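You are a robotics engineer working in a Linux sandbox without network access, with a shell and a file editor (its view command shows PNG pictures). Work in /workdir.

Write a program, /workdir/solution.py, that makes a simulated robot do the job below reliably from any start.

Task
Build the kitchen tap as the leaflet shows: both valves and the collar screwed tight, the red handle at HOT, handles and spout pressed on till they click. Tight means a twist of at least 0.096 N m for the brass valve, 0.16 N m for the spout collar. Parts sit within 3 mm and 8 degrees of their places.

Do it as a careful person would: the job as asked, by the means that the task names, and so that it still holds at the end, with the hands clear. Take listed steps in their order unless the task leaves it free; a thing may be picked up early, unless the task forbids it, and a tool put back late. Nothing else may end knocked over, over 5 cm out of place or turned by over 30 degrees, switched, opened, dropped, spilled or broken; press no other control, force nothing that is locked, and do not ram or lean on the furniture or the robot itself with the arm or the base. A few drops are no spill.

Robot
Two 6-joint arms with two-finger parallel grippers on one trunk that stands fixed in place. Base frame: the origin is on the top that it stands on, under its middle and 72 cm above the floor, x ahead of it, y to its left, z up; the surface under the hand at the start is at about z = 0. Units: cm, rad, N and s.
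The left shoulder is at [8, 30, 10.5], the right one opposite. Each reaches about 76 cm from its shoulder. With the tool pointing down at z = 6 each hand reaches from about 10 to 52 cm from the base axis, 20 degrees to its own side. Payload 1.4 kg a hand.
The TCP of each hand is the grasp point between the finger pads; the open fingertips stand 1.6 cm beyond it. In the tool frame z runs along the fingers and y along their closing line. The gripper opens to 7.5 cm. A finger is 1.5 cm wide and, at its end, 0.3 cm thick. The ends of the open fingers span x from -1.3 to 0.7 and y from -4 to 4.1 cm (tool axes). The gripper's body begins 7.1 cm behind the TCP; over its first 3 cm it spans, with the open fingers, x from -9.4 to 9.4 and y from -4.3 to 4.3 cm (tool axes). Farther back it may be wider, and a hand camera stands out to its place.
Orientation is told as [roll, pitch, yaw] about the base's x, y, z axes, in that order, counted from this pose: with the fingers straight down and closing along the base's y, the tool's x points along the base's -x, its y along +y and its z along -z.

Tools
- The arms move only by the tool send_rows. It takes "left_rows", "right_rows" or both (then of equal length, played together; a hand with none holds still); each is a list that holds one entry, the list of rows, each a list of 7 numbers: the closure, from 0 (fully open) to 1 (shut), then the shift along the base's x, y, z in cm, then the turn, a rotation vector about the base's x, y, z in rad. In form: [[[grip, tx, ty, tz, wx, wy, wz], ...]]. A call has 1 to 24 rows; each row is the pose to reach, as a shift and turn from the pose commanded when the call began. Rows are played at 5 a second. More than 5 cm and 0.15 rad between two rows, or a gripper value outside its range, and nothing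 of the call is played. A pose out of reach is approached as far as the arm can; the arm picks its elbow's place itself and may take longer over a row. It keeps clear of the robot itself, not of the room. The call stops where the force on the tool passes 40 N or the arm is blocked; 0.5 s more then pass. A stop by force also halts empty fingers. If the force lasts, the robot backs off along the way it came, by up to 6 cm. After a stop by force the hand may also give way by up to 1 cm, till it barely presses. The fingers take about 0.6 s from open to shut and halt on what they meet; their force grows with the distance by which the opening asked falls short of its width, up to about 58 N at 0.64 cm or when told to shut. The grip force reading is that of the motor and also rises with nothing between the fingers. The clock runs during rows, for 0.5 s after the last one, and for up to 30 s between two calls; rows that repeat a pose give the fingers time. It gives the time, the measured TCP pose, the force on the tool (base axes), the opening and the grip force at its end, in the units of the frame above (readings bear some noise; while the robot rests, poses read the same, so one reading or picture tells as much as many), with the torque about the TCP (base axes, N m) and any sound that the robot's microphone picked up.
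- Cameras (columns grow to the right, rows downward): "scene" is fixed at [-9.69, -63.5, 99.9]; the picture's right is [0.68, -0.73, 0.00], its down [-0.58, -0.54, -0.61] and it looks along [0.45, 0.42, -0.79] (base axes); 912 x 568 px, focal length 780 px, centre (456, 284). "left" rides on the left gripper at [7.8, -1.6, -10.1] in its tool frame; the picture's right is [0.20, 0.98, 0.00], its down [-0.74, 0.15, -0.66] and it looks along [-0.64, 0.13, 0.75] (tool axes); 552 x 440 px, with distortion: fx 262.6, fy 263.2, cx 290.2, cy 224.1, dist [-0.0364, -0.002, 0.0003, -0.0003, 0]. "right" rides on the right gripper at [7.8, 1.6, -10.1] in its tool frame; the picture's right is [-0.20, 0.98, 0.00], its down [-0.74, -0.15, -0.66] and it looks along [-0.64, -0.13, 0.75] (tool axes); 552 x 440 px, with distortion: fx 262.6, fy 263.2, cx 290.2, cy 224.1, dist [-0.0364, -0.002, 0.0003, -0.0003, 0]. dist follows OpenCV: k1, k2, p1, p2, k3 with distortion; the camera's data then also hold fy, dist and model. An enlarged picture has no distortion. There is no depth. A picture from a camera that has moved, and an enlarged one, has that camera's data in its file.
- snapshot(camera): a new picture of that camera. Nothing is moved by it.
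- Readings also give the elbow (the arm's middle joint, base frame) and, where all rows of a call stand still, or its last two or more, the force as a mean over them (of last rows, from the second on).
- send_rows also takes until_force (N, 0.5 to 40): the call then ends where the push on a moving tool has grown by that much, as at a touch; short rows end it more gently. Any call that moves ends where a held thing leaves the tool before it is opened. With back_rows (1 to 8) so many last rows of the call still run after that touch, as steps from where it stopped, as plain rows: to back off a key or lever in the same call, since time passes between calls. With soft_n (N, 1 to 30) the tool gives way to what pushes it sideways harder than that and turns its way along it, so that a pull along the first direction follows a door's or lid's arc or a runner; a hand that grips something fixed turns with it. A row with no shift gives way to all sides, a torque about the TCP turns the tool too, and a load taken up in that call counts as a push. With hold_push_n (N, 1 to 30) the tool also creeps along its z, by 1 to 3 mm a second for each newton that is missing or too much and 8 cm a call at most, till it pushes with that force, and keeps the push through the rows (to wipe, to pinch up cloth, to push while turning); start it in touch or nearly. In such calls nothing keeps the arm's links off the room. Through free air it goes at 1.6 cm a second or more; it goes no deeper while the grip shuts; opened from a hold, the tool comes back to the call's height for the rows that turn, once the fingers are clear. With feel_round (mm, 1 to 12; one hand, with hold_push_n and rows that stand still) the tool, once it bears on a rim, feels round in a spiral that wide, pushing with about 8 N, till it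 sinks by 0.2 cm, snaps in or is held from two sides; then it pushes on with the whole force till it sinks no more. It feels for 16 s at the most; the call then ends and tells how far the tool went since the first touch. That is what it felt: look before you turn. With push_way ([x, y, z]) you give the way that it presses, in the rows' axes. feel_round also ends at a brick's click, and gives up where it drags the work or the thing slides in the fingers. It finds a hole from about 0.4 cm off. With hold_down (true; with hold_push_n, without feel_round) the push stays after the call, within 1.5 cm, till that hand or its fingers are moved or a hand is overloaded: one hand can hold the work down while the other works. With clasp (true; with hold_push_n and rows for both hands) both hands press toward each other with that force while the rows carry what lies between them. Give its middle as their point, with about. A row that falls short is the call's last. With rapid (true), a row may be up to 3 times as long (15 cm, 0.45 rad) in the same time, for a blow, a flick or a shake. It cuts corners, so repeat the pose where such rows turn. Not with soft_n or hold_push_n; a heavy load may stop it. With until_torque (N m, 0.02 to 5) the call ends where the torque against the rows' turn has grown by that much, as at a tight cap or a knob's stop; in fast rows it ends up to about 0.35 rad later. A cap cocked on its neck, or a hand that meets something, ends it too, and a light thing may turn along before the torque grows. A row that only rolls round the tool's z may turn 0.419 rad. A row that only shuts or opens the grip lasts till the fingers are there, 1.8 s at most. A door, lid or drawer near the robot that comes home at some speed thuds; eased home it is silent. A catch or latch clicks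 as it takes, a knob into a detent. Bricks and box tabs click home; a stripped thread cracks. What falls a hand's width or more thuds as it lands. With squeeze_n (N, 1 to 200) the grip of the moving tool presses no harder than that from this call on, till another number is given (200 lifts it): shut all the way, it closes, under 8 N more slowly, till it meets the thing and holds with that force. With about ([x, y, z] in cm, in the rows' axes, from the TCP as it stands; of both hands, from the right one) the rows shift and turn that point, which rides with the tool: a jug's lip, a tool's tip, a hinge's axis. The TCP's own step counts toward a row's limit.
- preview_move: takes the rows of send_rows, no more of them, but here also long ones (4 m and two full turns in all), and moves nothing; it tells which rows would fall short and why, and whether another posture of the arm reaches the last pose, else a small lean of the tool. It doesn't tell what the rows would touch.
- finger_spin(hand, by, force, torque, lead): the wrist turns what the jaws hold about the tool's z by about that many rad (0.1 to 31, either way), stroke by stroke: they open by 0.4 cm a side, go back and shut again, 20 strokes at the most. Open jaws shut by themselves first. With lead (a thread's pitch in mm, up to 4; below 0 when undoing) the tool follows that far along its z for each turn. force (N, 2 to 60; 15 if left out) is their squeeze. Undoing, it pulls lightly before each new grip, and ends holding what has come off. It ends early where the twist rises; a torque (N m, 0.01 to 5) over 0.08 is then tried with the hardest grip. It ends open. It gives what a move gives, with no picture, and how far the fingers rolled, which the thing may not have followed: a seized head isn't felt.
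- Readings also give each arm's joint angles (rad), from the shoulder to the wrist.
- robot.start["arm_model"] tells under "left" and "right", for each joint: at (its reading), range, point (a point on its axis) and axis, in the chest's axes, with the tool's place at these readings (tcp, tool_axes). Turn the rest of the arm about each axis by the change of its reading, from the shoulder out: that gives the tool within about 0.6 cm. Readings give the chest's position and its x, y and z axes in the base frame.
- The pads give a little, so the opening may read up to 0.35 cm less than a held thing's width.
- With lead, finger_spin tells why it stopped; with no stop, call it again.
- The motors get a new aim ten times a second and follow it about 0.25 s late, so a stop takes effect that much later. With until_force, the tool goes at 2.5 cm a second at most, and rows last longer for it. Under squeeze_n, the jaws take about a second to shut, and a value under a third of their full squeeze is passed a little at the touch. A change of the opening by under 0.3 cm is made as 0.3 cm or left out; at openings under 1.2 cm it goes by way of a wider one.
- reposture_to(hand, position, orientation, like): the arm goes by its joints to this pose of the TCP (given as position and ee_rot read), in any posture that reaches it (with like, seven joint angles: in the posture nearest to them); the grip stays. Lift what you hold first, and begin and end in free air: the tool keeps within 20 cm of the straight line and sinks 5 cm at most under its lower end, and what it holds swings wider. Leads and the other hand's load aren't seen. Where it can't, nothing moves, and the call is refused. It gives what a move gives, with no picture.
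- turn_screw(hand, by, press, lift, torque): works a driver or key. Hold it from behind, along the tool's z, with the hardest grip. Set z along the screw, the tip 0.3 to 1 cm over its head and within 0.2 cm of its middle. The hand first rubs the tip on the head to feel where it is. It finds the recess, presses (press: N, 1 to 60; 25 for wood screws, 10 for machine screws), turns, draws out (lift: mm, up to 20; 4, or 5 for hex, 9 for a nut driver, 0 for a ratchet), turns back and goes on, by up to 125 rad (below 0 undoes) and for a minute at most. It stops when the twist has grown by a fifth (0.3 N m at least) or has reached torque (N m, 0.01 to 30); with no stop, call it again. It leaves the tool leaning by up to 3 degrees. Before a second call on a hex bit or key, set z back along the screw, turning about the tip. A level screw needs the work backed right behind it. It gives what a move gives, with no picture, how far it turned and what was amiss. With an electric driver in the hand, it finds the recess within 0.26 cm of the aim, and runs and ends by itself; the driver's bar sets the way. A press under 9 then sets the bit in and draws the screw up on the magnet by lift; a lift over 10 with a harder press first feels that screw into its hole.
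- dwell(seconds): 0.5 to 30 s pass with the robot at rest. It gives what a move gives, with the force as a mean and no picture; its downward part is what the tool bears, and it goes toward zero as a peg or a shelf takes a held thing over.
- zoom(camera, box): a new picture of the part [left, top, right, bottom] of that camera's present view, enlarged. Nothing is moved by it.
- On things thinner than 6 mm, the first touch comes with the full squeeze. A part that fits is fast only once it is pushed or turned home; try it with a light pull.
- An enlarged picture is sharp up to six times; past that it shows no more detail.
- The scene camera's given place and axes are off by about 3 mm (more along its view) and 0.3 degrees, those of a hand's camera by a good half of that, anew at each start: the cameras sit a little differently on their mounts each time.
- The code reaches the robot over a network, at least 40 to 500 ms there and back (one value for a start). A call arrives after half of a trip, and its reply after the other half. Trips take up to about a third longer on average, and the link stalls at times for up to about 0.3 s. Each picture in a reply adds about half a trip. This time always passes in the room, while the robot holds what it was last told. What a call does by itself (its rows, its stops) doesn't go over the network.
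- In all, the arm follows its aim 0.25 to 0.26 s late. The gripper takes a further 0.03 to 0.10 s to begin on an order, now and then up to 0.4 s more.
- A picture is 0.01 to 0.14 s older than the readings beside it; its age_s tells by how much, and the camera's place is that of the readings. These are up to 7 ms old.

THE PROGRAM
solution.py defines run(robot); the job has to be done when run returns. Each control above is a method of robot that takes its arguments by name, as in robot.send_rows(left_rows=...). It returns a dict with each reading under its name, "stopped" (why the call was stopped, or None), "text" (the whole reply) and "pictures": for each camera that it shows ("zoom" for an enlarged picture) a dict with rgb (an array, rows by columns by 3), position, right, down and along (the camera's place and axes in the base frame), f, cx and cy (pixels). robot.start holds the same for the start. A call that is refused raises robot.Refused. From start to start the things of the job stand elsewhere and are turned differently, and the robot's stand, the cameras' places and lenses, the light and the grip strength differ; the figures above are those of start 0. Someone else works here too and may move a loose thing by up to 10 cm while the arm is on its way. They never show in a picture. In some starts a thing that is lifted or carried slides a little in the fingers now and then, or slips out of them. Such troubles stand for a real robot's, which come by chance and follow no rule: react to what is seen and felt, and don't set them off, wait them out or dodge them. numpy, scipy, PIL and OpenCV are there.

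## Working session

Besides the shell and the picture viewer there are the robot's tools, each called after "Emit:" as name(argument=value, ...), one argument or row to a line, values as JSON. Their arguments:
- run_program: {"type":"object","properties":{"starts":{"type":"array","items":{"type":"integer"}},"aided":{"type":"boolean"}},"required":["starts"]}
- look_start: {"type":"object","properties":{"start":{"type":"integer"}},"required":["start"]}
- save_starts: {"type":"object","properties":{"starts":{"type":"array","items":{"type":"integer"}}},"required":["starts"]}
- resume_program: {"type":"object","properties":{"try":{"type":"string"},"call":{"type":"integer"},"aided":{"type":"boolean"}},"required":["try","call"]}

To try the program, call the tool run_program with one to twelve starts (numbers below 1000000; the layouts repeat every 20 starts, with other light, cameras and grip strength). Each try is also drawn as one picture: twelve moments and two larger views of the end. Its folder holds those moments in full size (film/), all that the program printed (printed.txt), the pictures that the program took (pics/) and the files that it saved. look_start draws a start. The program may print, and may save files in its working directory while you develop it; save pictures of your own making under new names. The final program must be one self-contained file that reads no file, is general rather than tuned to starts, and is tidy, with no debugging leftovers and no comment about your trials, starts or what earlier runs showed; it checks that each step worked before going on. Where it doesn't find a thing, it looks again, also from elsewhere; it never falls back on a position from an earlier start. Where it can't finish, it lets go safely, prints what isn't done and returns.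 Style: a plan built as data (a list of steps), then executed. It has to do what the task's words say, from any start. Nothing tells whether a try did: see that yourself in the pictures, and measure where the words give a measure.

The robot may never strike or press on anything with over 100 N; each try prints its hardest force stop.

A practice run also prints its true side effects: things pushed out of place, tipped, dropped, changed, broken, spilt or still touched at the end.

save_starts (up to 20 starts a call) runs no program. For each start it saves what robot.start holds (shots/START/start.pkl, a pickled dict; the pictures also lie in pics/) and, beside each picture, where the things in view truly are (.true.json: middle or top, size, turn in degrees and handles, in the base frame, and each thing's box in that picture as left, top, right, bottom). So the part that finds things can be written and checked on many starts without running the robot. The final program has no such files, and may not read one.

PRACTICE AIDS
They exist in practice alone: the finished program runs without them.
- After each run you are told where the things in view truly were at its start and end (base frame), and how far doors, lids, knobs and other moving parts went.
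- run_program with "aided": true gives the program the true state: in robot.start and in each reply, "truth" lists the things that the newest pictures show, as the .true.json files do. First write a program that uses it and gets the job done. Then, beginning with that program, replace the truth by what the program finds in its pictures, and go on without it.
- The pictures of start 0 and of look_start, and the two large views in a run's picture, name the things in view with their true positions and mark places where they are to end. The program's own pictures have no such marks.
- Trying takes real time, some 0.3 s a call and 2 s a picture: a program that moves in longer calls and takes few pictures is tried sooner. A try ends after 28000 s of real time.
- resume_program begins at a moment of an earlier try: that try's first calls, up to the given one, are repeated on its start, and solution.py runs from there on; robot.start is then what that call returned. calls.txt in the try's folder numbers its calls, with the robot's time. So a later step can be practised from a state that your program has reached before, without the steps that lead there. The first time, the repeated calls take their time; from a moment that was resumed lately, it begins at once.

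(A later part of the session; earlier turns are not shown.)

```bash
cd /workdir; cat src/10_geometry.py src/20_shapes.py
```

```text
"""Builds the kitchen tap of the leaflet with two soft arms and their hand cameras.

The arms' readings are millimetres and degrees off, so every fine move is made against what the
hand camera sees: outline models of the tap body and of its parts are fitted to its pictures.
Lengths are in cm, angles in rad unless a name says otherwise. A pose is a 4 x 4 matrix.
"""
from collections import Counter
from dataclasses import dataclass
from itertools import product

import cv2
import numpy as np
from numpy.linalg import inv, norm
from scipy.spatial.transform import Rotation


class Trouble(Exception):
    """Something did not go as it should."""


# ---------------------------------------------------------------- geometry

UP = np.array([0.0, 0.0, 1.0])
TOOL_DOWN = np.diag([-1.0, 1.0, -1.0])
DEG = np.pi / 180


def rot(vector):
    return cv2.Rodrigues(np.asarray(vector, float))[0]


def rotvec(matrix):
    return Rotation.from_matrix(matrix[:3, :3]).as_rotvec()


def frame(axes=np.eye(3), place=(0, 0, 0)):
    pose = np.eye(4)
    pose[:3, :3], pose[:3, 3] = axes, place
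    return pose


def carry(pose, points):
    return np.asarray(points, float) @ pose[:3, :3].T + pose[:3, 3]


def unit(v):
    v = np.asarray(v, float)
    return v / (norm(v, axis=-1, keepdims=True) + 1e-12)


def shifted(pose, shift):
    return frame(pose[:3, :3], pose[:3, 3] + shift)


def raised(pose, height):
    return shifted(pose, height * UP)


def backed(pose, distance):
    """A hand's pose drawn back along its fingers."""
    return shifted(pose, -distance * pose[:3, 2])


def turned(pose, vector, centre):
    turn = rot(vector)
    return frame(turn, centre - turn @ centre) @ pose


def upright(x, y, z, yaw=0.0):
    return frame(rot(yaw * UP), (x, y, z))


def yaw_of(pose):
    """The heading of a pose, taken from its y axis (for a hand: its closing line)."""
    return np.arctan2(-pose[0, 1], pose[1, 1])


def lean_of(pose):
    return np.arccos(np.clip(pose[2, 2], -1, 1))


def swing(a, b):
    """The shortest turn that takes direction a to direction b, as a rotation vector."""
    axis = np.cross(unit(a), unit(b))
    return unit(axis) * np.arctan2(norm(axis), unit(a) @ unit(b))


def wrap(angle, period=2 * np.pi):
    return (angle + period / 2) % period - period / 2


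def levelled(pose, rest, pivot):
    """The pose, put with the same side up as rest and with the pivot (own frame) at the same height."""
    point = carry(pose, pivot)
    return raised(turned(pose, swing(pose[:3, :3] @ rest[2, :3], UP), point), carry(rest, pivot)[2] - point[2])


def between(a, b, share):
    turn = rot(share * rotvec(b[:3, :3] @ a[:3, :3].T))
    return frame(turn @ a[:3, :3], a[:3, 3] + share * (b[:3, 3] - a[:3, 3]))


def tool_axes(yaw, tilt):
    """Fingers down, then leaning forward by tilt, the whole turned to yaw."""
    return rot(yaw * UP) @ rot([0, -tilt, 0]) @ TOOL_DOWN


def clean(axes):
    u, _, vt = np.linalg.svd(axes)
    return u @ vt


class Arm:
    """Kinematics of one arm."""

    STIFFNESS = np.array([80, 80, 80, 40, 10, 10]) * 100.0  # of the joints, N cm / rad

    def __init__(self, model, chest):
        used = [i for i, axis in enumerate(model["axis"]) if norm(axis) > 0.5]
        self.rest = np.array(model["at"])[used]
        self.limits = np.array(model["range"])[used]
        self.points = carry(chest, np.array(model["point"])[used])
        self.axes = unit(np.array(model["axis"])[used]) @ chest[:3, :3].T
        self.tool = chest @ frame(clean(np.array(model["tool_axes"]).T), model["tcp"])
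        self.base = self.points[0, :2]

    def forward(self, joints):
        """The tool's pose and the Jacobian (shift above turn)."""
        link = np.eye(4)
        points, axes = [], []
        for point, axis, angle in zip(self.points, self.axes, joints - self.rest):
            points.append(carry(link, point))
            axes.append(link[:3, :3] @ axis)
            link = link @ turned(np.eye(4), axis * angle, point)
        pose = link @ self.tool
        return pose, np.hstack([np.cross(axes, pose[:3, 3] - points), axes]).T

    def inverse(self, pose):
        """Joint angles for a pose, limits aside, or None."""
        joints = self.rest.copy()
        joints[0] += self.axes[0, 2] * self.bearing(pose[:3, 3])
        for _ in range(40):
            now, jacobian = self.forward(joints)
            error = np.r_[pose[:3, 3] - now[:3, 3], rotvec(pose[:3, :3] @ now[:3, :3].T)]
            if norm(error[:3]) < 1e-4 and norm(error[3:]) < 1e-5:
                return joints
            step = np.linalg.lstsq(jacobian, error, rcond=1e-6)[0]
            joints += step * min(1.0, 0.4 / np.abs(step).max())
        return None

    def margin(self, pose):
        """How far the joints stay from their ends at this pose; below zero it is out of reach."""
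        joints = self.inverse(pose)
        if joints is None:
            return -1.0
        room = np.minimum(joints - self.limits[:, 0], self.limits[:, 1] - joints)
        room[2] = min(room[2], joints[2] - 0.45)  # keep the elbow from straightening
        return room.min()

    def pushing(self, pose, force):
        """What to command so that the soft joints bear this force with the tool at this pose."""
        joints = self.inverse(pose)
        if joints is None:
            raise Trouble("the place is out of reach")
        return self.forward(joints + force @ self.forward(joints)[1][:3] / self.STIFFNESS)[0]

    def bearing(self, point):
        return np.arctan2(point[1] - self.base[1], point[0] - self.base[0])


# ---------------------------------------------------------------- shapes of the kit
# Every shape stands on its origin with its axis along z. The tap body's origin lies on the bench
# under its middle socket, with y towards HOT and the labels on the -x side.

BOARD = 1.2  # top of the kit board
BOARD_MIDDLE, BOARD_SIZE = np.array([-4.0, 0.0]), np.array([26.5, 64.0])  # in the body's frame
SLAB, DECK, SHOULDER, BOSS, NIPPLE = 5.06, 7.2, 9.4, 9.6, 10.8  # heights on the tap body
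SOCKETS = {"HOT": 8.5, "COLD": -8.5, "middle": 0.0}  # along the body's y
HEX_FLATS = 1.7
OPEN = 7.5  # widest opening of the fingers
TIP = 1.6  # the fingertips stand this far beyond the TCP


@dataclass
class Shape:
    """Edges to fit to pictures, and upright tubes (x, y, r in, r out, z0, z1) that block sight."""
    edges: list
    solids: list
    middle: tuple
    size: float = 5.0  # a picture of it should show this much to either side

    def joined(self, other, pose):
        """This shape with another one standing on it."""
        def moved(edge):
            def points(eye, step):
                at, ways = edge(carry(inv(pose), eye), step)
                return carry(pose, at), ways @ pose[:3, :3].T
            return points
        x0, y0, z = pose[:3, 3]
        solids = [(x + x0, y + y0, inner, outer, z0 + z, z1 + z) for x, y, inner, outer, z0, z1 in other.solids]
        return Shape(self.edges + [moved(edge) for edge in other.edges], self.solids + solids, self.middle)

    def rims(self):
        """Points round both ends of all tubes."""
        return np.array([(x + outer * np.cos(a), y + outer * np.sin(a), z) for x, y, _, outer, *ends in self.solids
                         for z in ends for a in np.arange(8) * np.pi / 4])

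    def gap(self, points):
        """The least distance of the points (own frame) from the shape."""
        x, y, _, outer, z0, z1 = np.array(self.solids, float).T[:, :, None]
        aside = np.hypot(points[:, 0] - x, points[:, 1] - y) - outer
        beyond = np.maximum(z0 - points[:, 2], points[:, 2] - z1)
        return (np.hypot(aside.clip(0), beyond.clip(0)) + np.maximum(aside, beyond).clip(max=0)).min()


def circle(z, r, side="all", x=0.0, y=0.0):
    def points(eye, step):
        angles = np.arange(0, 2 * np.pi, min(step / r, 0.3))
        out = np.c_[np.cos(angles), np.sin(angles), 0 * angles]
        at = np.array([x, y, z]) + r * out
        near = ((eye - at) * out).sum(1) > 0
        keep = {"all": near | True, "near": near, "far": ~near}[side]
        return at[keep], np.cross(UP, out)[keep]
    return points


def line(a, b, hidden_from=None):
    a, b = np.array(a, float), np.array(b, float)

    def points(eye, step):
        n = max(2, int(norm(b - a) / step))
        if hidden_from is not None and (eye - a) @ hidden_from > 0:
            n = 0
        shares = (np.arange(n) + 0.5) / max(n, 1)
        return a + shares[:, None] * (b - a), np.tile(unit(b - a), (n, 1))
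    return points


def tube(path, r):
    """The two outlines of a round tube along a path."""
    path = np.array(path, float)
    run = np.r_[0, np.cumsum(norm(np.diff(path, axis=0), axis=1))]

    def along(s):
        return np.stack([np.interp(s, run, path[:, k]) for k in range(3)], 1)

    def points(eye, step):
        n = max(2, int(run[-1] / step))
        s = (np.arange(n) + 0.5) / n * run[-1]
        at, way = along(s), unit(along(s + 0.3) - along(s - 0.3))
        sight = eye - at
        sight -= way * (sight * way).sum(1, keepdims=True)
        keep = norm(sight, axis=1) > 1.5 * r
        at, way, sight = at[keep], way[keep], sight[keep]
        front = (r / norm(sight, axis=1))[:, None]
        side = np.sqrt(1 - front ** 2) * np.cross(way, unit(sight))
        at = at + r * front * unit(sight)
        return np.vstack([at + r * side, at - r * side]), np.vstack([way, way])
    return points


def wall(r, z0, z1, y=0.0):
    return tube([(0, y, z0), (0, y, z1)], r)


def tap_shape():
    edges = [line((5.07, -12.5, 5.12), (5.07, 12.5, 5.12), hidden_from=(1, 0, 0)),
             circle(NIPPLE + 0.02, 1.255, "near"), circle(NIPPLE - 0.075, 1.16, "far"), circle(NIPPLE - 0.065, 1.485, "far"),
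             circle(SHOULDER + 0.015, 1.2, "far"), wall(1.495, SHOULDER + 0.2, NIPPLE - 0.1),
             circle(SHOULDER + 0.02, 1.845, "near"), circle(SHOULDER - 0.02, 1.905, "far"), wall(1.895, DECK + 0.1, SHOULDER - 0.1)]
    solids = [(0, 0, 1.25, 1.85, DECK, SHOULDER), (0, 0, 1.33, 1.42, SHOULDER, NIPPLE)]
    solids += [(0, y, 0, 2.7, SLAB, DECK - 0.05) for y in np.linspace(-8.5, 8.5, 13)]
    solids += [(x, y, 0, 2.0, BOARD, SLAB - 0.1) for x in (-4, -0.5, 3) for y in np.linspace(-10.5, 10.5, 9)]
    for s in (1, -1):
        y = s * SOCKETS["HOT"]
        label = [(x, s * along, SLAB) for x, along in ((-4.95, 6.525), (-3.455, 6.525), (-3.455, 10.52), (-4.95, 10.52))]
        edges += [line(a, b) for a, b in zip(label, label[1:] + label[:1])]
        edges += [circle(BOSS, 1.975, y=y), circle(BOSS, 1.105, y=y), circle(BOSS - 0.135, 1.0, y=y),
                  wall(1.995, DECK + 0.1, BOSS - 0.3, y=y), circle(DECK + 0.03, 0.74, y=s * 4.71),
                  line((-5.5, s * 12.475, SLAB - 0.02), (5, s * 12.475, SLAB - 0.02), hidden_from=(0, s, 0))]
        solids.append((0, y, 1.12, 1.96, DECK, BOSS))
    return Shape(edges, solids, (0, 0, 8))


def valve_shape():
    edges = [circle(2.4, 1.2), circle(2.2, 1.2, "near"), wall(0.395, 3.7, 5.4),
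             circle(5.4, 0.395), circle(3.6, 0.395, "near")]
    corners = [(0.98 * np.cos(a), 0.98 * np.sin(a)) for a in np.arange(7) * np.pi / 3]
    for a, b in zip(corners, corners[1:]):
        edges += [line((*a, 3.6), (*b, 3.6)), line((*a, 2.4), (*b, 2.4)), line((*a, 2.4), (*a, 3.6))]
    solids = [(0, 0, 0, 0.9, 0, 2.2), (0, 0, 0, 1.2, 2.2, 2.4), (0, 0, 0, HEX_FLATS / 2, 2.4, 3.6),
              (0, 0, 0, 0.395, 3.6, 5.4)]
    return Shape(edges, solids, (0, 0, 3.2))


def ring_shape(r, height, face_out, face_in, bore):
    edges = [circle(height, face_out), circle(0.02, r, "near"), wall(r, 0.1, height - 0.1),
             circle(height, face_in), circle(height - face_in + bore, bore)]
    return Shape(edges, [(0, 0, face_in, face_out - 0.02, 0, height)], (0, 0, height * 0.7))


def limiter_shape():
    edges = [circle(1.2, 1.005), circle(1.1, 1.1, "near"), circle(0.1, 1.1, "near"), wall(1.1, 0.1, 1.1)]
    return Shape(edges, [(0, 0, 0, 0.97, 0, 1.2)], (0, 0, 0.8))


def bush_shape():
    edges = [circle(2.8, 1.13), circle(2.8, 0.943, "near"), circle(2.77, 0.915, "far"),
             circle(0.07, 1.143, "near"), wall(1.143, 0.1, 2.7)]
    return Shape(edges, [(0, 0, 0.95, 1.09, 0, 2.8)], (0, 0, 2.0))


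def handle_shape():
    edges = [circle(3.0, 1.8), circle(3.05, 1.09, "far"), circle(3.0, 1.1, "near"),
             circle(2.7, 1.95, "near"), wall(2.03, 0.5, 2.4)]
    return Shape(edges, [(0, 0, 0, 1.75, 0, 3.0), (0, 0, 0, 1.92, 0, 2.65)], (0, 0, 2.2))


SPOUT_BEND = [(6.5 * np.cos(a) - 6.5, 0, 14.0 + 6.5 * np.sin(a)) for a in np.linspace(0, np.pi, 37)]


def spout_foot_shape():
    edges = [wall(0.89, 0.2, 2.9), circle(0, 0.77), circle(3.0, 1.2, "near"), circle(3.4, 1.2, "near"), wall(1.0, 3.5, 5.5)]
    edges += [circle(z, 0.9, "near") for z in (0.75, 0.95, 1.55, 1.75)]
    solids = [(0, 0, 0, 0.77, 0, 0.15), (0, 0, 0, 0.89, 0.15, 3.0), (0, 0, 0, 1.2, 3.0, 3.4), (0, 0, 0, 0.98, 3.4, 5.5)]
    return Shape(edges, solids, (0, 0, 1.5))


def spout_shape():
    foot = spout_foot_shape()
    edges = [tube([(0, 0, 5.5)] + SPOUT_BEND + [(-13, 0, 13.2)], 1.0), tube([(-13, 0, 13.0), (-13, 0, 11.8)], 1.11),
             circle(13.08, 1.11, "near", x=-13), circle(11.7, 1.11, "near", x=-13)]
    solids = [(0, 0, 0, 0.98, z, z + 2.9) for z in (5.4, 8.3, 11.2)]
    solids += [(x, 0, 0, 0.75, z - 0.6, z + 0.6) for x, _, z in SPOUT_BEND[2::2] + [(-13, 0, 12.6)]]
    return Shape(foot.edges + edges, foot.solids + solids, (0, 0, 5), 17.5)


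def finger_shape(width):
    """The outline of the open fingers in the tool's frame, as the hand camera sees it."""
    edges = []
    for s in (1, -1):
        y = s * width / 2
        edges += [line((0.7, y + s * 0.26, 1.5), (0.7, y + s * 0.62, -0.9)),
                  line((0.7, y + s * 0.68, -1.3), (0.7, y + s * 1.51, -3.5)),
                  line((0.5, y, 1.6), (-0.4, y, 1.6)), line((-0.66, y, 1.4), (-2.34, y, -0.5))]
    return Shape(edges, [], (0, 0, 0))


def gripper_points(width):
    """Points on the outside of the fingers, the gripper's body and its camera, in the tool's frame."""
    points = []
    for z in np.linspace(TIP, -5.3, 10):
        thickness = np.interp(z, (-5.3, -3.5, -1, TIP), (2.5, 1.5, 0.65, 0.3))
        back = np.interp(z, (-5.3, -3.3, -0.5, TIP), (-9.2, -5.0, -2.4, -0.6))
        points += [(x, s * (width / 2 + y), z) for x in np.linspace(back, 0.7, 6) for y in (0, thickness) for s in (1, -1)]
    points += product(np.linspace(-9.4, 2.4, 9), np.linspace(-4.3, 4.3, 5), (-7.1, -9.5))
    points += product((-7.4, -4, -0.6), (-3, 0, 3), (-12, -15, -18))
    points += product((3.5, 6.5, 9.9), (-3.3, 0, 3.3), (-9.3, -12.7))
    return np.array(points)


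TAP = tap_shape()
SPOUT_FOOT = spout_foot_shape()
SPOUT_GLINTS = Shape([tube(SPOUT_BEND[6:], r) for r in (0.15, 0.45, 0.75)], [], (-6.5, 0, 18))
ARM_FOOT = Shape([], [(0, 0, 0, 6.2, 0, 14)], (0, 0, 7))
SHAPES = {"valve": valve_shape(), "shroud": ring_shape(2.0, 1.8, 1.955, 1.41, 1.26),
          "red handle": handle_shape(), "blue handle": handle_shape(), "limiter": limiter_shape(),
          "bush": bush_shape(),
          "collar": ring_shape(1.9, 2.2, 1.867, 1.105, 0.955), "spout": spout_shape()}
```

```bash
cd /workdir; cat src/30_vision.py src/35_search.py
```

```text
# ---------------------------------------------------------------- fitting shapes to pictures

def behind_solids(points, eye, solids, slack=0.02):
    """Which points a shape's tubes hide from the eye (all in the shape's frame)."""
    hidden = np.zeros(len(points), bool)
    ray = eye - points
    rise = np.where(np.abs(ray[:, 2]) < 1e-6, 1e-6, ray[:, 2])
    flat = ray[:, :2]
    for x, y, inner, outer, z0, z1 in solids:
        a, b = (z0 + slack - points[:, 2]) / rise, (z1 - slack - points[:, 2]) / rise
        first, last = np.clip(np.minimum(a, b), 0, 1), np.clip(np.maximum(a, b), 0, 1)
        start = points[:, :2] - (x, y)
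        nearest = np.clip(-(start * flat).sum(1) / ((flat * flat).sum(1) + 1e-9), first, last)
        far0, far1, near = (norm(start + t[:, None] * flat, axis=1) for t in (first, last, nearest))
        hidden |= (last > first) & (near < outer - slack) & (np.maximum(far0, far1) > inner + slack)
    return hidden


def behind_gripper(points, eye, width):
    """Which points the gripper hides from the eye (all in the tool's frame)."""
    blocks = [[(0, 0, 1, -6.3), (1, 0, 0, 1.4), (0, 1, 0, 4.5), (0, -1, 0, 4.5)]]  # a x + b y + c z <= d
    for s in (1, -1):
        inner = (0, -s, 0, 0.06 - width / 2)
        blocks += [[inner, (1, 0, 0, 0.8), (0, 0, 1, 1.72), (-1, 0, 1.0, 2.35), (0, s, 0.3, width / 2 + 0.9)],
                   [inner, (1, 0, 0, 1.0), (0, 0, 1, -4.8), (0, s, 0, width / 2 + 2.4)]]
    hidden = np.zeros(len(points), bool)
    for block in blocks:
        block = np.array(block + [(-1, 0, 0, 9.5), (0, 0, -1, 20)], float)
        room = block[:, 3] - points @ block[:, :3].T
        rate = (eye - points) @ block[:, :3].T
        rate[np.abs(rate) < 1e-9] = 1e-9
        first = np.where(rate < 0, room / rate, 0).max(1).clip(0)
        last = np.where(rate > 0, room / rate, 1).min(1).clip(max=1)
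        hidden |= last > first
    return hidden


class View:
    """A picture without distortion, with the poses of its camera and of the hand that bore it."""

    RIM = 120  # empty pixels round the edge maps

    def __init__(self, picture, camera, tool=None, width=None):
        self.rgb = picture["rgb"]
        self.image = cv2.GaussianBlur(self.rgb.astype(np.float32), (0, 0), 0.8)
        self.focal = picture["f"]
        self.centre = np.array([picture["cx"], picture["cy"]]) - 0.5
        self.camera, self.tool, self.width = camera, tool, width
        self.strangers = []  # pose and opening of other grippers in sight
        self.maps = None

    @property
    def eye(self):
        return self.camera[:3, 3]

    def correct(self, change):
        self.camera, self.tool = change @ self.camera, change @ self.tool

    def pixels(self, points):
        seen = (points - self.eye) @ self.camera[:3, :3]
        return self.centre + self.focal * seen[..., :2] / np.maximum(seen[..., 2:], 0.01)

    def on_level(self, pixels, height):
        """Where the lines of sight through these pixels meet a level (far away if they never do)."""
        rays = np.c_[(pixels - self.centre) / self.focal, np.ones(len(pixels))] @ self.camera[:3, :3].T
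        return self.eye + rays * (height - self.eye[2]) / np.minimum(rays[:, 2:], -1e-3)

    def inside(self, pixels):
        return ((pixels > 3) & (pixels < np.array(self.rgb.shape[1::-1]) - 4)).all(-1)

    def shows(self, points, others=()):
        """Which points lie in the picture and are hidden neither by the gripper nor by other things."""
        free = self.inside(self.pixels(points))
        for tool, width in self.strangers + [(self.tool, self.width)] * (self.width is not None):
            back = inv(tool)
            free &= ~behind_gripper(carry(back, points), carry(back, self.eye), width)
        for shape, pose in others:
            back = inv(pose)
            free &= ~behind_solids(carry(back, points), carry(back, self.eye), shape.solids, -0.03)
        return free

    def outline(self, shape, pose, others=(), spacing=5):
        """The shape's visible edge points (its own frame), their pixels and the normals there."""
        eye = carry(inv(pose), self.eye)
        step = spacing * norm(eye - shape.middle) / self.focal
        points, ways = (np.vstack(part) for part in zip(*(edge(eye, step) for edge in shape.edges)))
        keep = ~behind_solids(points, eye, shape.solids) & self.shows(carry(pose, points), others)
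        points, ways = points[keep], ways[keep]
        pixels = self.pixels(carry(pose, points))
        along = unit(self.pixels(carry(pose, points + 0.01 * ways)) - pixels)
        return points, pixels, along[:, ::-1] * (-1, 1)

    def edges_across(self, pixels, normals, reach):
        """Offsets and strengths of the picture's edges on short lines across the outline."""
        offsets = np.arange(-reach - 2, reach + 3.0)
        lines = pixels[:, None] + offsets[None, :, None] * normals[:, None]
        profile = 0
        for aside in (-2, 0, 2):
            grid = (lines + aside * (normals[:, ::-1] * (1, -1))[:, None]).astype(np.float32)
            profile = profile + cv2.remap(self.image, grid, None, cv2.INTER_LINEAR,
                                          borderMode=cv2.BORDER_REPLICATE) / 3
        slope = norm(profile[:, 2:] - profile[:, :-2], axis=2) / 2
        before, here, after = slope[:, :-2], slope[:, 1:-1], slope[:, 2:]
        peak = (here > before) & (here >= after)
        nudge = 0.5 * (before - after) / np.minimum(before - 2 * here + after, -1e-6)
        return offsets[2:-2] + np.where(peak, nudge, 0), np.where(peak, here ** 2 / (here ** 2 + 25), 0)

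    def edge_maps(self):
        """Eight maps that tell where the picture has an edge with a given normal."""
        if self.maps is None:
            gx, gy = cv2.Sobel(self.image, -1, 1, 0) / 8, cv2.Sobel(self.image, -1, 0, 1) / 8
            xx, xy, yy = (gx * gx).sum(2), (gx * gy).sum(2), (gy * gy).sum(2)
            self.maps = []
            for angle in np.arange(8) * np.pi / 8:
                c, s = np.cos(angle), np.sin(angle)
                across = c * c * xx + 2 * c * s * xy + s * s * yy
                strength = np.maximum(across - 3 * (xx + yy - across), 0).astype(np.float32)
                self.maps.append(cv2.GaussianBlur(strength / (strength + 25), (0, 0), self.focal / 330 + 0.3))
            self.maps = np.pad(self.maps, ((0, 0), (self.RIM,) * 2, (self.RIM,) * 2))
        return self.maps


def direction_bins(normals):
    return np.round(np.arctan2(normals[:, 1], normals[:, 0]) / (np.pi / 8)).astype(int) % 8


def slide(view, shape, pose, others, reach, count):
    """The likeliest poses, with their votes, that sliding the outline over the picture by up to reach gives."""
    points, pixels, normals = view.outline(shape, pose, others)
    if len(points) < 12:
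        return []
    depth = (carry(pose, points.mean(0)) - view.eye) @ view.camera[:3, 2]
    span = int(min(reach * view.focal / depth, View.RIM - 1)) + 1
    maps = view.edge_maps()
    votes = np.zeros((2 * span + 1, 2 * span + 1), np.float32)
    for (x, y), k in zip(np.round(pixels).astype(int) + View.RIM - span, direction_bins(normals)):
        votes += maps[k, y:y + 2 * span + 1, x:x + 2 * span + 1]
    peaks = np.argwhere(votes == cv2.dilate(votes, np.ones((7, 7))))
    peaks = peaks[np.argsort(-votes[tuple(peaks.T)])][:count]
    return [(shifted(pose, view.camera[:3, :2] @ (peak[::-1] - span) * depth / view.focal),
             votes[tuple(peak)] / (len(points) + 10)) for peak in peaks]


def refine(views, shape, pose, prior, others=(), widths=(5, 3.5, 2.5, 1.8, 1.3, 1.0, 0.8)):
    """Draws the outline onto the pictures' edges. Gives the pose and the share of it that has an edge."""
    guess, pivot, turn_spread, shift_spread = prior
    stiffness = np.diag(np.r_[np.ones(3) * turn_spread, np.ones(3) * shift_spread] ** -2.0)
    support = np.zeros(1)
    for width in widths:
        lines = []
        for view in views:
            points, pixels, normals = view.outline(shape, pose, others)
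            if len(points):
                lines.append((view, points, pixels, normals, *view.edges_across(pixels, normals, int(3 * width) + 3)))
        if sum(len(item[1]) for item in lines) < 12:
            return pose, 0.0
        for _ in range(5):
            change = pose @ inv(guess)
            centre = carry(change, pivot)
            matrix = stiffness.copy()
            pull = -stiffness @ np.r_[rotvec(change), centre - pivot]
            support = []
            for view, points, pixels, normals, offsets, strengths in lines:
                world = carry(pose, points)
                seen = (world - view.eye) @ view.camera[:3, :3]
                miss = offsets - ((view.pixels(world) - pixels) * normals).sum(1, keepdims=True)
                weights = strengths * np.exp(-0.5 * (miss / width) ** 2)
                total = weights.sum(1)
                miss = (weights * miss).sum(1) / (total + 1e-9)
                trust = total / (total + 0.15) / (2 * width) ** 2
                slope = np.c_[normals, -(normals * seen[:, :2]).sum(1) / seen[:, 2]] * view.focal / seen[:, 2:]
                slope = slope @ view.camera[:3, :3].T
                rows = np.c_[np.cross(world - centre, slope), slope]
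                matrix += rows.T @ (rows * trust[:, None])
                pull += rows.T @ (trust * miss)
                support.append(np.minimum(total, 1))
            step = np.linalg.solve(matrix, pull)
            pose = shifted(turned(pose, step[:3], centre), step[3:])
    return pose, float(np.concatenate(support).mean())


def fit(views, shape, guess, turn_spread, shift_spread, pivot=None, others=(), starts=None):
    """The pose near a guess at which a shape best fits the pictures, and its score (0 to 1)."""
    pivot = carry(guess, shape.middle) if pivot is None else pivot
    prior = guess, pivot, turn_spread, shift_spread
    reach = 2.5 * np.hypot(np.max(shift_spread), np.min(turn_spread) * norm(carry(guess, shape.middle) - pivot))
    starts = starts or [guess]
    slid = [found for start in starts for found in slide(views[0], shape, start, others, reach, 2)]
    tries = starts[:3] + [pose for pose, _ in sorted(slid, key=lambda found: -found[1])[:6]]
    return max((refine(views, shape, start, prior, others) for start in tries), key=lambda found: found[1])


def fit_pivoting(views, shape, guess, pivot, turn_spread, shift_spread, others):
    """Like fit, for a long shape that can do little but turn about a pivot."""
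    turns = np.array(list(product(*(np.arange(-2.5 * spread, 2.6 * spread, 1.2 * DEG) for spread in turn_spread))))
    starts = np.array([turned(guess, turn, pivot) for turn in turns])
    votes = np.zeros(len(starts))
    for view in views:
        points, _, normals = view.outline(shape, guess, others)
        pixels = view.pixels(points @ starts[:, :3, :3].transpose(0, 2, 1) + starts[:, None, :3, 3])
        x, y = np.round(pixels * view.inside(pixels)[..., None]).astype(int).T + View.RIM
        votes += view.edge_maps()[direction_bins(normals)[:, None], y, x].sum(0)

    def merit(found):
        change = found[0] @ inv(guess)
        strain = np.r_[rotvec(change) / turn_spread, (carry(change, pivot) - pivot) / shift_spread]
        return found[1] - 0.01 * strain @ strain

    prior = guess, pivot, turn_spread, shift_spread
    tries = [guess, *starts[np.argsort(-votes)[:10]]]
    return max((refine(views, shape, start, prior, others, (2.5, 1.8, 1.3, 1.0, 0.8)) for start in tries), key=merit)


# ---------------------------------------------------------------- finding things in a picture

# hue from and to (degrees), least saturation
COLOURS = {"red": (-20, 14, 0.42), "blue": (195, 260, 0.17), "orange": (15, 36, 0.6), "brass": (30, 52, 0.62),
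           "pale brass": (30, 56, 0.42)}


def painted(view, colour, stricter=0.0):
    """Which pixels have this colour."""
    hue, saturation, value = cv2.split(cv2.cvtColor(view.image / 255, cv2.COLOR_RGB2HSV))
    first, last, least = COLOURS[colour]
    return ((hue - first) % 360 <= last - first) & (saturation >= least + stricter) & (value > 0.12)


def patches(view, colour, height):
    """The middles of the patches of a colour, taken to lie at this height."""
    found = []
    for stricter in (0.0, 0.1, 0.2):  # a colour cast can tint the surroundings, too
        mask = cv2.morphologyEx(painted(view, colour, stricter).astype(np.uint8), cv2.MORPH_CLOSE, np.ones((5, 5)))
        _, _, stats, middles = cv2.connectedComponentsWithStats(mask)
        for point in view.on_level(middles[1:][stats[1:, cv2.CC_STAT_AREA] >= 12], height):
            if norm(point - view.eye) < 70 and all(norm(point - other) > 0.8 for other in found):
                found.append(point)
    return np.reshape(found, (-1, 3))


def redness(view, pose, radii):
    """The ratio of red to green on circles round a pose."""
    points = carry(pose, [rot(angle * UP)[0] * r for r in radii for angle in np.arange(40) * np.pi / 20])
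    x, y = np.round(view.pixels(points[view.shows(points)])).astype(int).T
    red, green, _ = view.image[y, x].sum(0) + 1
    return red / green


def has_colour(view, shape, pose, colour):
    """Whether the shape's area in the picture has this colour; with None, whether it is plain grey."""
    area = np.zeros(view.rgb.shape[:2], np.uint8)
    cv2.fillConvexPoly(area, cv2.convexHull(np.round(view.pixels(carry(pose, shape.rims()))).astype(np.int32)), 1)
    shares = {name: painted(view, name)[area > 0].sum() / (area.sum() + 1) for name in COLOURS}
    if colour:
        return shares[colour] > max(0.05, shares[{"red": "blue"}.get(colour, "red")])
    return max(shares["red"], shares["orange"], shares["brass"], shares["blue"] / 2) < 0.06


def contrast(view, shape, pose, others):
    """By how much the picture's edges on the outline run along it rather than across it. Clutter has none."""
    _, pixels, normals = view.outline(shape, pose, others)
    (x, y), bins = np.round(pixels).astype(int).T + View.RIM, direction_bins(normals)
    maps = view.edge_maps()
    return float((maps[bins, y, x] - maps[(bins + 4) % 8, y, x]).sum() / (len(pixels) + 5))


def put_on_level(view, shape, pose, height):
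    """Moves a pose along the line of sight till the shape's middle is at this height."""
    middle = carry(pose, shape.middle)
    return shifted(pose, view.on_level(view.pixels(middle[None]), height)[0] - middle)


def spot_tap(view, shape):
    """The tap body's pose and score, found by its red and blue labels and then by its outline."""
    labels = np.array([(-4.2, SOCKETS[socket], SLAB) for socket in ("HOT", "COLD")])
    found = [(None, 0.0)]
    for red, blue in product(patches(view, "red", SLAB), patches(view, "blue", SLAB)):
        scale = norm(labels[0] - labels[1]) / (norm(red - blue) + 1e-6)
        if 0.75 < scale < 1.3:
            middle = view.eye + scale * ((red + blue) / 2 - view.eye)
            turn = rot(np.arctan2((blue - red)[0], (red - blue)[1]) * UP)
            guess = frame(turn, middle - turn @ labels.mean(0))
            if len(view.outline(shape, guess)[0]) > 100:
                starts = [turned(guess, angle * DEG * turn[:, 1], middle) for angle in (0, -5, 5)]
                found.append(fit([view], shape, guess, 4 * DEG, 0.8, middle, starts=starts))
    return max(found, key=lambda option: option[1])


def spot(view, shape, rests, colour, others, wanted):
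    """Likely poses of a shape that rests in one of these ways on the level, at places that are wanted."""
    height = carry(rests[0], shape.middle)[2]
    if colour:
        places, reach = patches(view, colour, height), 1.8
    else:
        places, reach = view.on_level(np.array(list(product(range(25, 552, 45), range(25, 440, 45)))), height), 3.0
    places = places[(norm(places - view.eye, axis=1) < 52) & view.shows(places, others) & wanted(places)]
    votes = []
    for place, rest in product(places, rests):
        votes += slide(view, shape, shifted(rest, place - carry(rest, shape.middle)), others, reach, 1)
    tried, found = [], []
    for guess, _ in sorted(votes, key=lambda option: -option[1]):
        guess = put_on_level(view, shape, guess, height)
        middle = carry(guess, shape.middle)
        in_sight = view.shows(carry(guess, shape.rims()), others).mean() > 0.8
        if in_sight and len(tried) < 7 and all(norm(middle - other) > 1.5 for other in tried):
            tried.append(middle)
            prior = guess, middle, np.array([2, 2, 10]) * DEG, 0.5
            pose, score = refine([view], shape, guess, prior, others, (2.5, 1.8, 1.3, 1.0, 0.8))
            if score > 0.38 and contrast(view, shape, pose, others) > 0.1 and has_colour(view, shape, pose, colour):
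                found.append(pose)
    return found
```

```bash
cd /workdir; cat src/40_hand.py
```

```text
# ---------------------------------------------------------------- one hand

WIDE, MEDIUM, CLOSE = (0, 0, 552, 440), (120, 10, 460, 282), (190, 100, 390, 260)  # parts of the picture
TILES = [(left, 0, left + 340, 272) for left in (0, 106, 212)]
FINGERTIPS = TIP * UP
OUT_OF_REACH, SLIPPED = "out of reach", "left the tool"  # what replies say


class Hand:
    """Moves one arm by poses in the true frame; its camera keeps the readings' error known."""

    def __init__(self, robot, side):
        self.robot, self.side = robot, side
        start = robot.start
        self.arm = Arm(start["arm_model"][side], frame(clean(np.array(start["chest axes"]).T), start["chest position"]))
        self.clicked = False
        self.note(start)
        self.read = frame(self.arm.tool[:3, :3], self.read[:3, 3])
        self.aim = self.read.copy()  # the pose last commanded
        self.mount = inv(self.read) @ self.camera_pose(start["pictures"][side])
        self.mount_error = np.zeros(3)
        self.twist, self.shift = np.eye(3), np.zeros(3)  # from read to true
        self.lost = True  # it has no bearings from the tap
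        self.closure, self.squeeze = 0.0, 200
        self.part, self.hold = None, None  # the held part, and its pose in the tool's frame
        self.error_at_source = None  # twist and shift where that part was taken

    # -- readings

    def note(self, reply):
        self.clicked |= "snap" in reply["text"]
        angles = reply[self.side + "_ee_rot"]
        self.read = frame(Rotation.from_euler("xyz", angles).as_matrix() @ TOOL_DOWN, reply[self.side + "_position"])
        self.force = np.array(reply[self.side + "_wrist_force"], float)
        self.width = reply[self.side + "_grip_width"]

    @property
    def pose(self):
        return frame(self.twist @ self.read[:3, :3], self.read[:3, 3] + self.shift)

    @property
    def load(self):
        """The pose of the held part."""
        return self.pose @ self.hold

    @property
    def holding(self):
        return self.part is not None and self.width > self.part.how.width - 0.5

    def as_read(self, pose):
        return frame(self.twist.T @ pose[:3, :3], pose[:3, 3] - self.shift)

    def correct(self, change, views=()):
        """Takes in that the hand is truly at change @ pose."""
        true = change @ self.pose
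        self.twist, self.shift = clean(true[:3, :3] @ self.read[:3, :3].T), true[:3, 3] - self.read[:3, 3]
        for view in views:
            view.correct(change)

    def margin(self, pose):
        return self.arm.margin(self.as_read(pose))

    def within_reach(self, pose):
        """The pose, leaning outward or inward about the fingertips as far as the wrist needs it."""
        axis = rot(self.arm.bearing(pose[:3, 3]) * UP) @ (0, -1, 0)
        for lean in sorted(range(48, -49, -3), key=abs):
            leaning = turned(pose, lean * DEG * axis, carry(pose, FINGERTIPS))
            if self.margin(leaning) > 0.03:
                return leaning
        return pose

    @property
    def lag(self):
        """How far the commanded pose is ahead of the hand: shift, and turn about the vertical."""
        return np.r_[self.aim[:3, 3] - self.read[:3, 3], rotvec(self.aim[:3, :3] @ self.read[:3, :3].T)[2]]

    # -- pictures

    @staticmethod
    def camera_pose(picture):
        return frame(clean(np.array([picture["right"], picture["down"], picture["along"]]).T), picture["position"])

    def look(self, box=MEDIUM):
        reply = self.robot.zoom(camera=self.side, box=list(box))
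        self.clicked |= "snap" in reply["text"]
        picture = reply["pictures"]["zoom"]
        self.read = self.camera_pose(picture) @ inv(self.mount)
        return View(picture, self.pose @ shifted(self.mount, self.mount_error), self.pose, self.width)

    def box_round(self, point, half_width):
        """The part of the camera's picture that shows so many cm to either side of a point."""
        seen = carry(inv(self.pose @ self.mount), point)
        half = np.clip(263 * half_width / norm(seen), 46, 270) * np.array([1, 0.8])
        middle = np.clip((290, 224) + 263 * seen[:2] / max(seen[2], 1), half, (552, 440) - half)
        return [int(v) for v in (*middle - half, *middle + half)]

    def find_fingers(self):
        """Measures where the camera really sits, from the outline of the open fingers."""
        view = self.look((170, 120, 410, 312))
        view.width = None
        pose, score = fit([view], finger_shape(self.width), view.tool, 0.004, 0.25, pivot=view.eye)
        if score > 0.45:
            self.mount_error -= carry(inv(view.tool) @ pose, FINGERTIPS) - FINGERTIPS
        return score > 0.45

    # -- moves

    def send(self, aims, closures=None, **options):
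        """Plays commanded poses as rows. Gives the reason if they were cut short."""
        closures = [self.closure] * len(aims) if closures is None else closures
        for first in range(0, len(aims), 24):
            batch = list(zip(aims, closures))[first:first + 24]
            rows = [[float(v) for v in (closure, *(aim[:3, 3] - self.aim[:3, 3]), *rotvec(aim[:3, :3] @ self.aim[:3, :3].T))]
                    for aim, closure in batch]
            reply = self.robot.send_rows(**{self.side + "_rows": [rows]}, squeeze_n=self.squeeze, **options)
            self.note(reply)
            self.aim, self.closure = batch[-1]
            if reply["stopped"] or OUT_OF_REACH in reply["text"]:
                self.aim = self.read.copy()  # the robot goes on from where it got to
                return reply["stopped"] or OUT_OF_REACH
        return None

    def rows_to(self, aims, pace=2.5, turn_pace=0.13):
        """Commanded poses along straight lines through the aims."""
        rows, last = [], self.aim
        for aim in aims:
            turn = norm(rotvec(aim[:3, :3] @ last[:3, :3].T))
            count = int(max(norm(aim[:3, 3] - last[:3, 3]) / pace, turn / turn_pace)) + 1
            rows += [between(last, aim, share) for share in np.arange(1, count + 1) / count]
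            last = aim
        return rows

    def play(self, aims, pace=2.5, width=None):
        """Plays a move that nothing should stop. Gives whether all of it was played."""
        rows = self.rows_to(aims, pace)
        closure = self.closure if width is None else 1 - width / OPEN
        stop = self.send(rows + rows[-1:], [closure] * (len(rows) + 1))
        if stop not in (None, OUT_OF_REACH) and not (SLIPPED in stop and self.holding):
            raise Trouble(f"the {self.side} arm was stopped: {stop}")
        return stop is None

    def glide(self, *goals, pace=2.5, width=None):
        """Goes through free air, to within some millimetres."""
        return self.play([self.as_read(goal) for goal in goals], pace, width)

    def aim_for(self, goal):
        """What to command for a goal nearby, if the arm goes on trailing its aim as it does now."""
        goal = self.as_read(goal)
        return frame(clean(goal[:3, :3] @ self.read[:3, :3].T @ self.aim[:3, :3]),
                     goal[:3, 3] - self.read[:3, 3] + self.aim[:3, 3])

    def nudge(self, goal, pace=0.6):
        self.play([self.aim_for(goal)], pace)

    def settle(self, goal, point, aside, high):
        """Creeps in free air till the point (tool frame) is where the goal puts it."""
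        for _ in range(7):
            miss = carry(goal, point) - carry(self.pose, point)
            askew = norm(rotvec(goal[:3, :3] @ self.pose[:3, :3].T)) > 1.2 * DEG
            if norm(miss[:2]) < aside and abs(miss[2]) < high and not askew:
                break
            rises = miss[2] > high
            miss[2] *= 1.0 if rises else 0.75 * (miss[2] < -high / 2)
            step = shifted(self.pose, miss)
            if askew:
                step = turned(step, rotvec(goal[:3, :3] @ step[:3, :3].T), carry(step, point))
            hop = [raised(step, 0.8)] * int(rises)  # the shoulder sticks, so a height is best reached from above
            self.play([self.aim_for(pose) for pose in hop + [step]], max(0.12, norm(miss) / 6))

    def circle(self, radius):
        """Rubs once round a level circle."""
        angles = np.arange(13) * np.pi / 6
        self.play([shifted(self.aim, radius * np.array([np.cos(a), np.sin(a), 0])) for a in angles] + [self.aim])

    def bear(self, aim):
        """Plays a move against something that resists. Gives whether the arm kept it up."""
        rows = self.rows_to([aim], 0.25)
        return self.send(rows + rows[-1:]) is None and self.force[2] < 34

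    def push(self, pose, force):
        """Bears down with about this force, the tool being held up at this pose."""
        return self.bear(self.arm.pushing(self.as_read(pose), -force * UP))

    def relax(self):
        """Stops pushing."""
        self.play([self.read])

    def grip(self, squeeze):
        self.squeeze = squeeze
        self.send([self.aim] * 7, [1.0] * 7)

    def spread(self, width):
        self.send([self.aim] * 3, [max(0.0, 1 - width / OPEN)] * 3)
```

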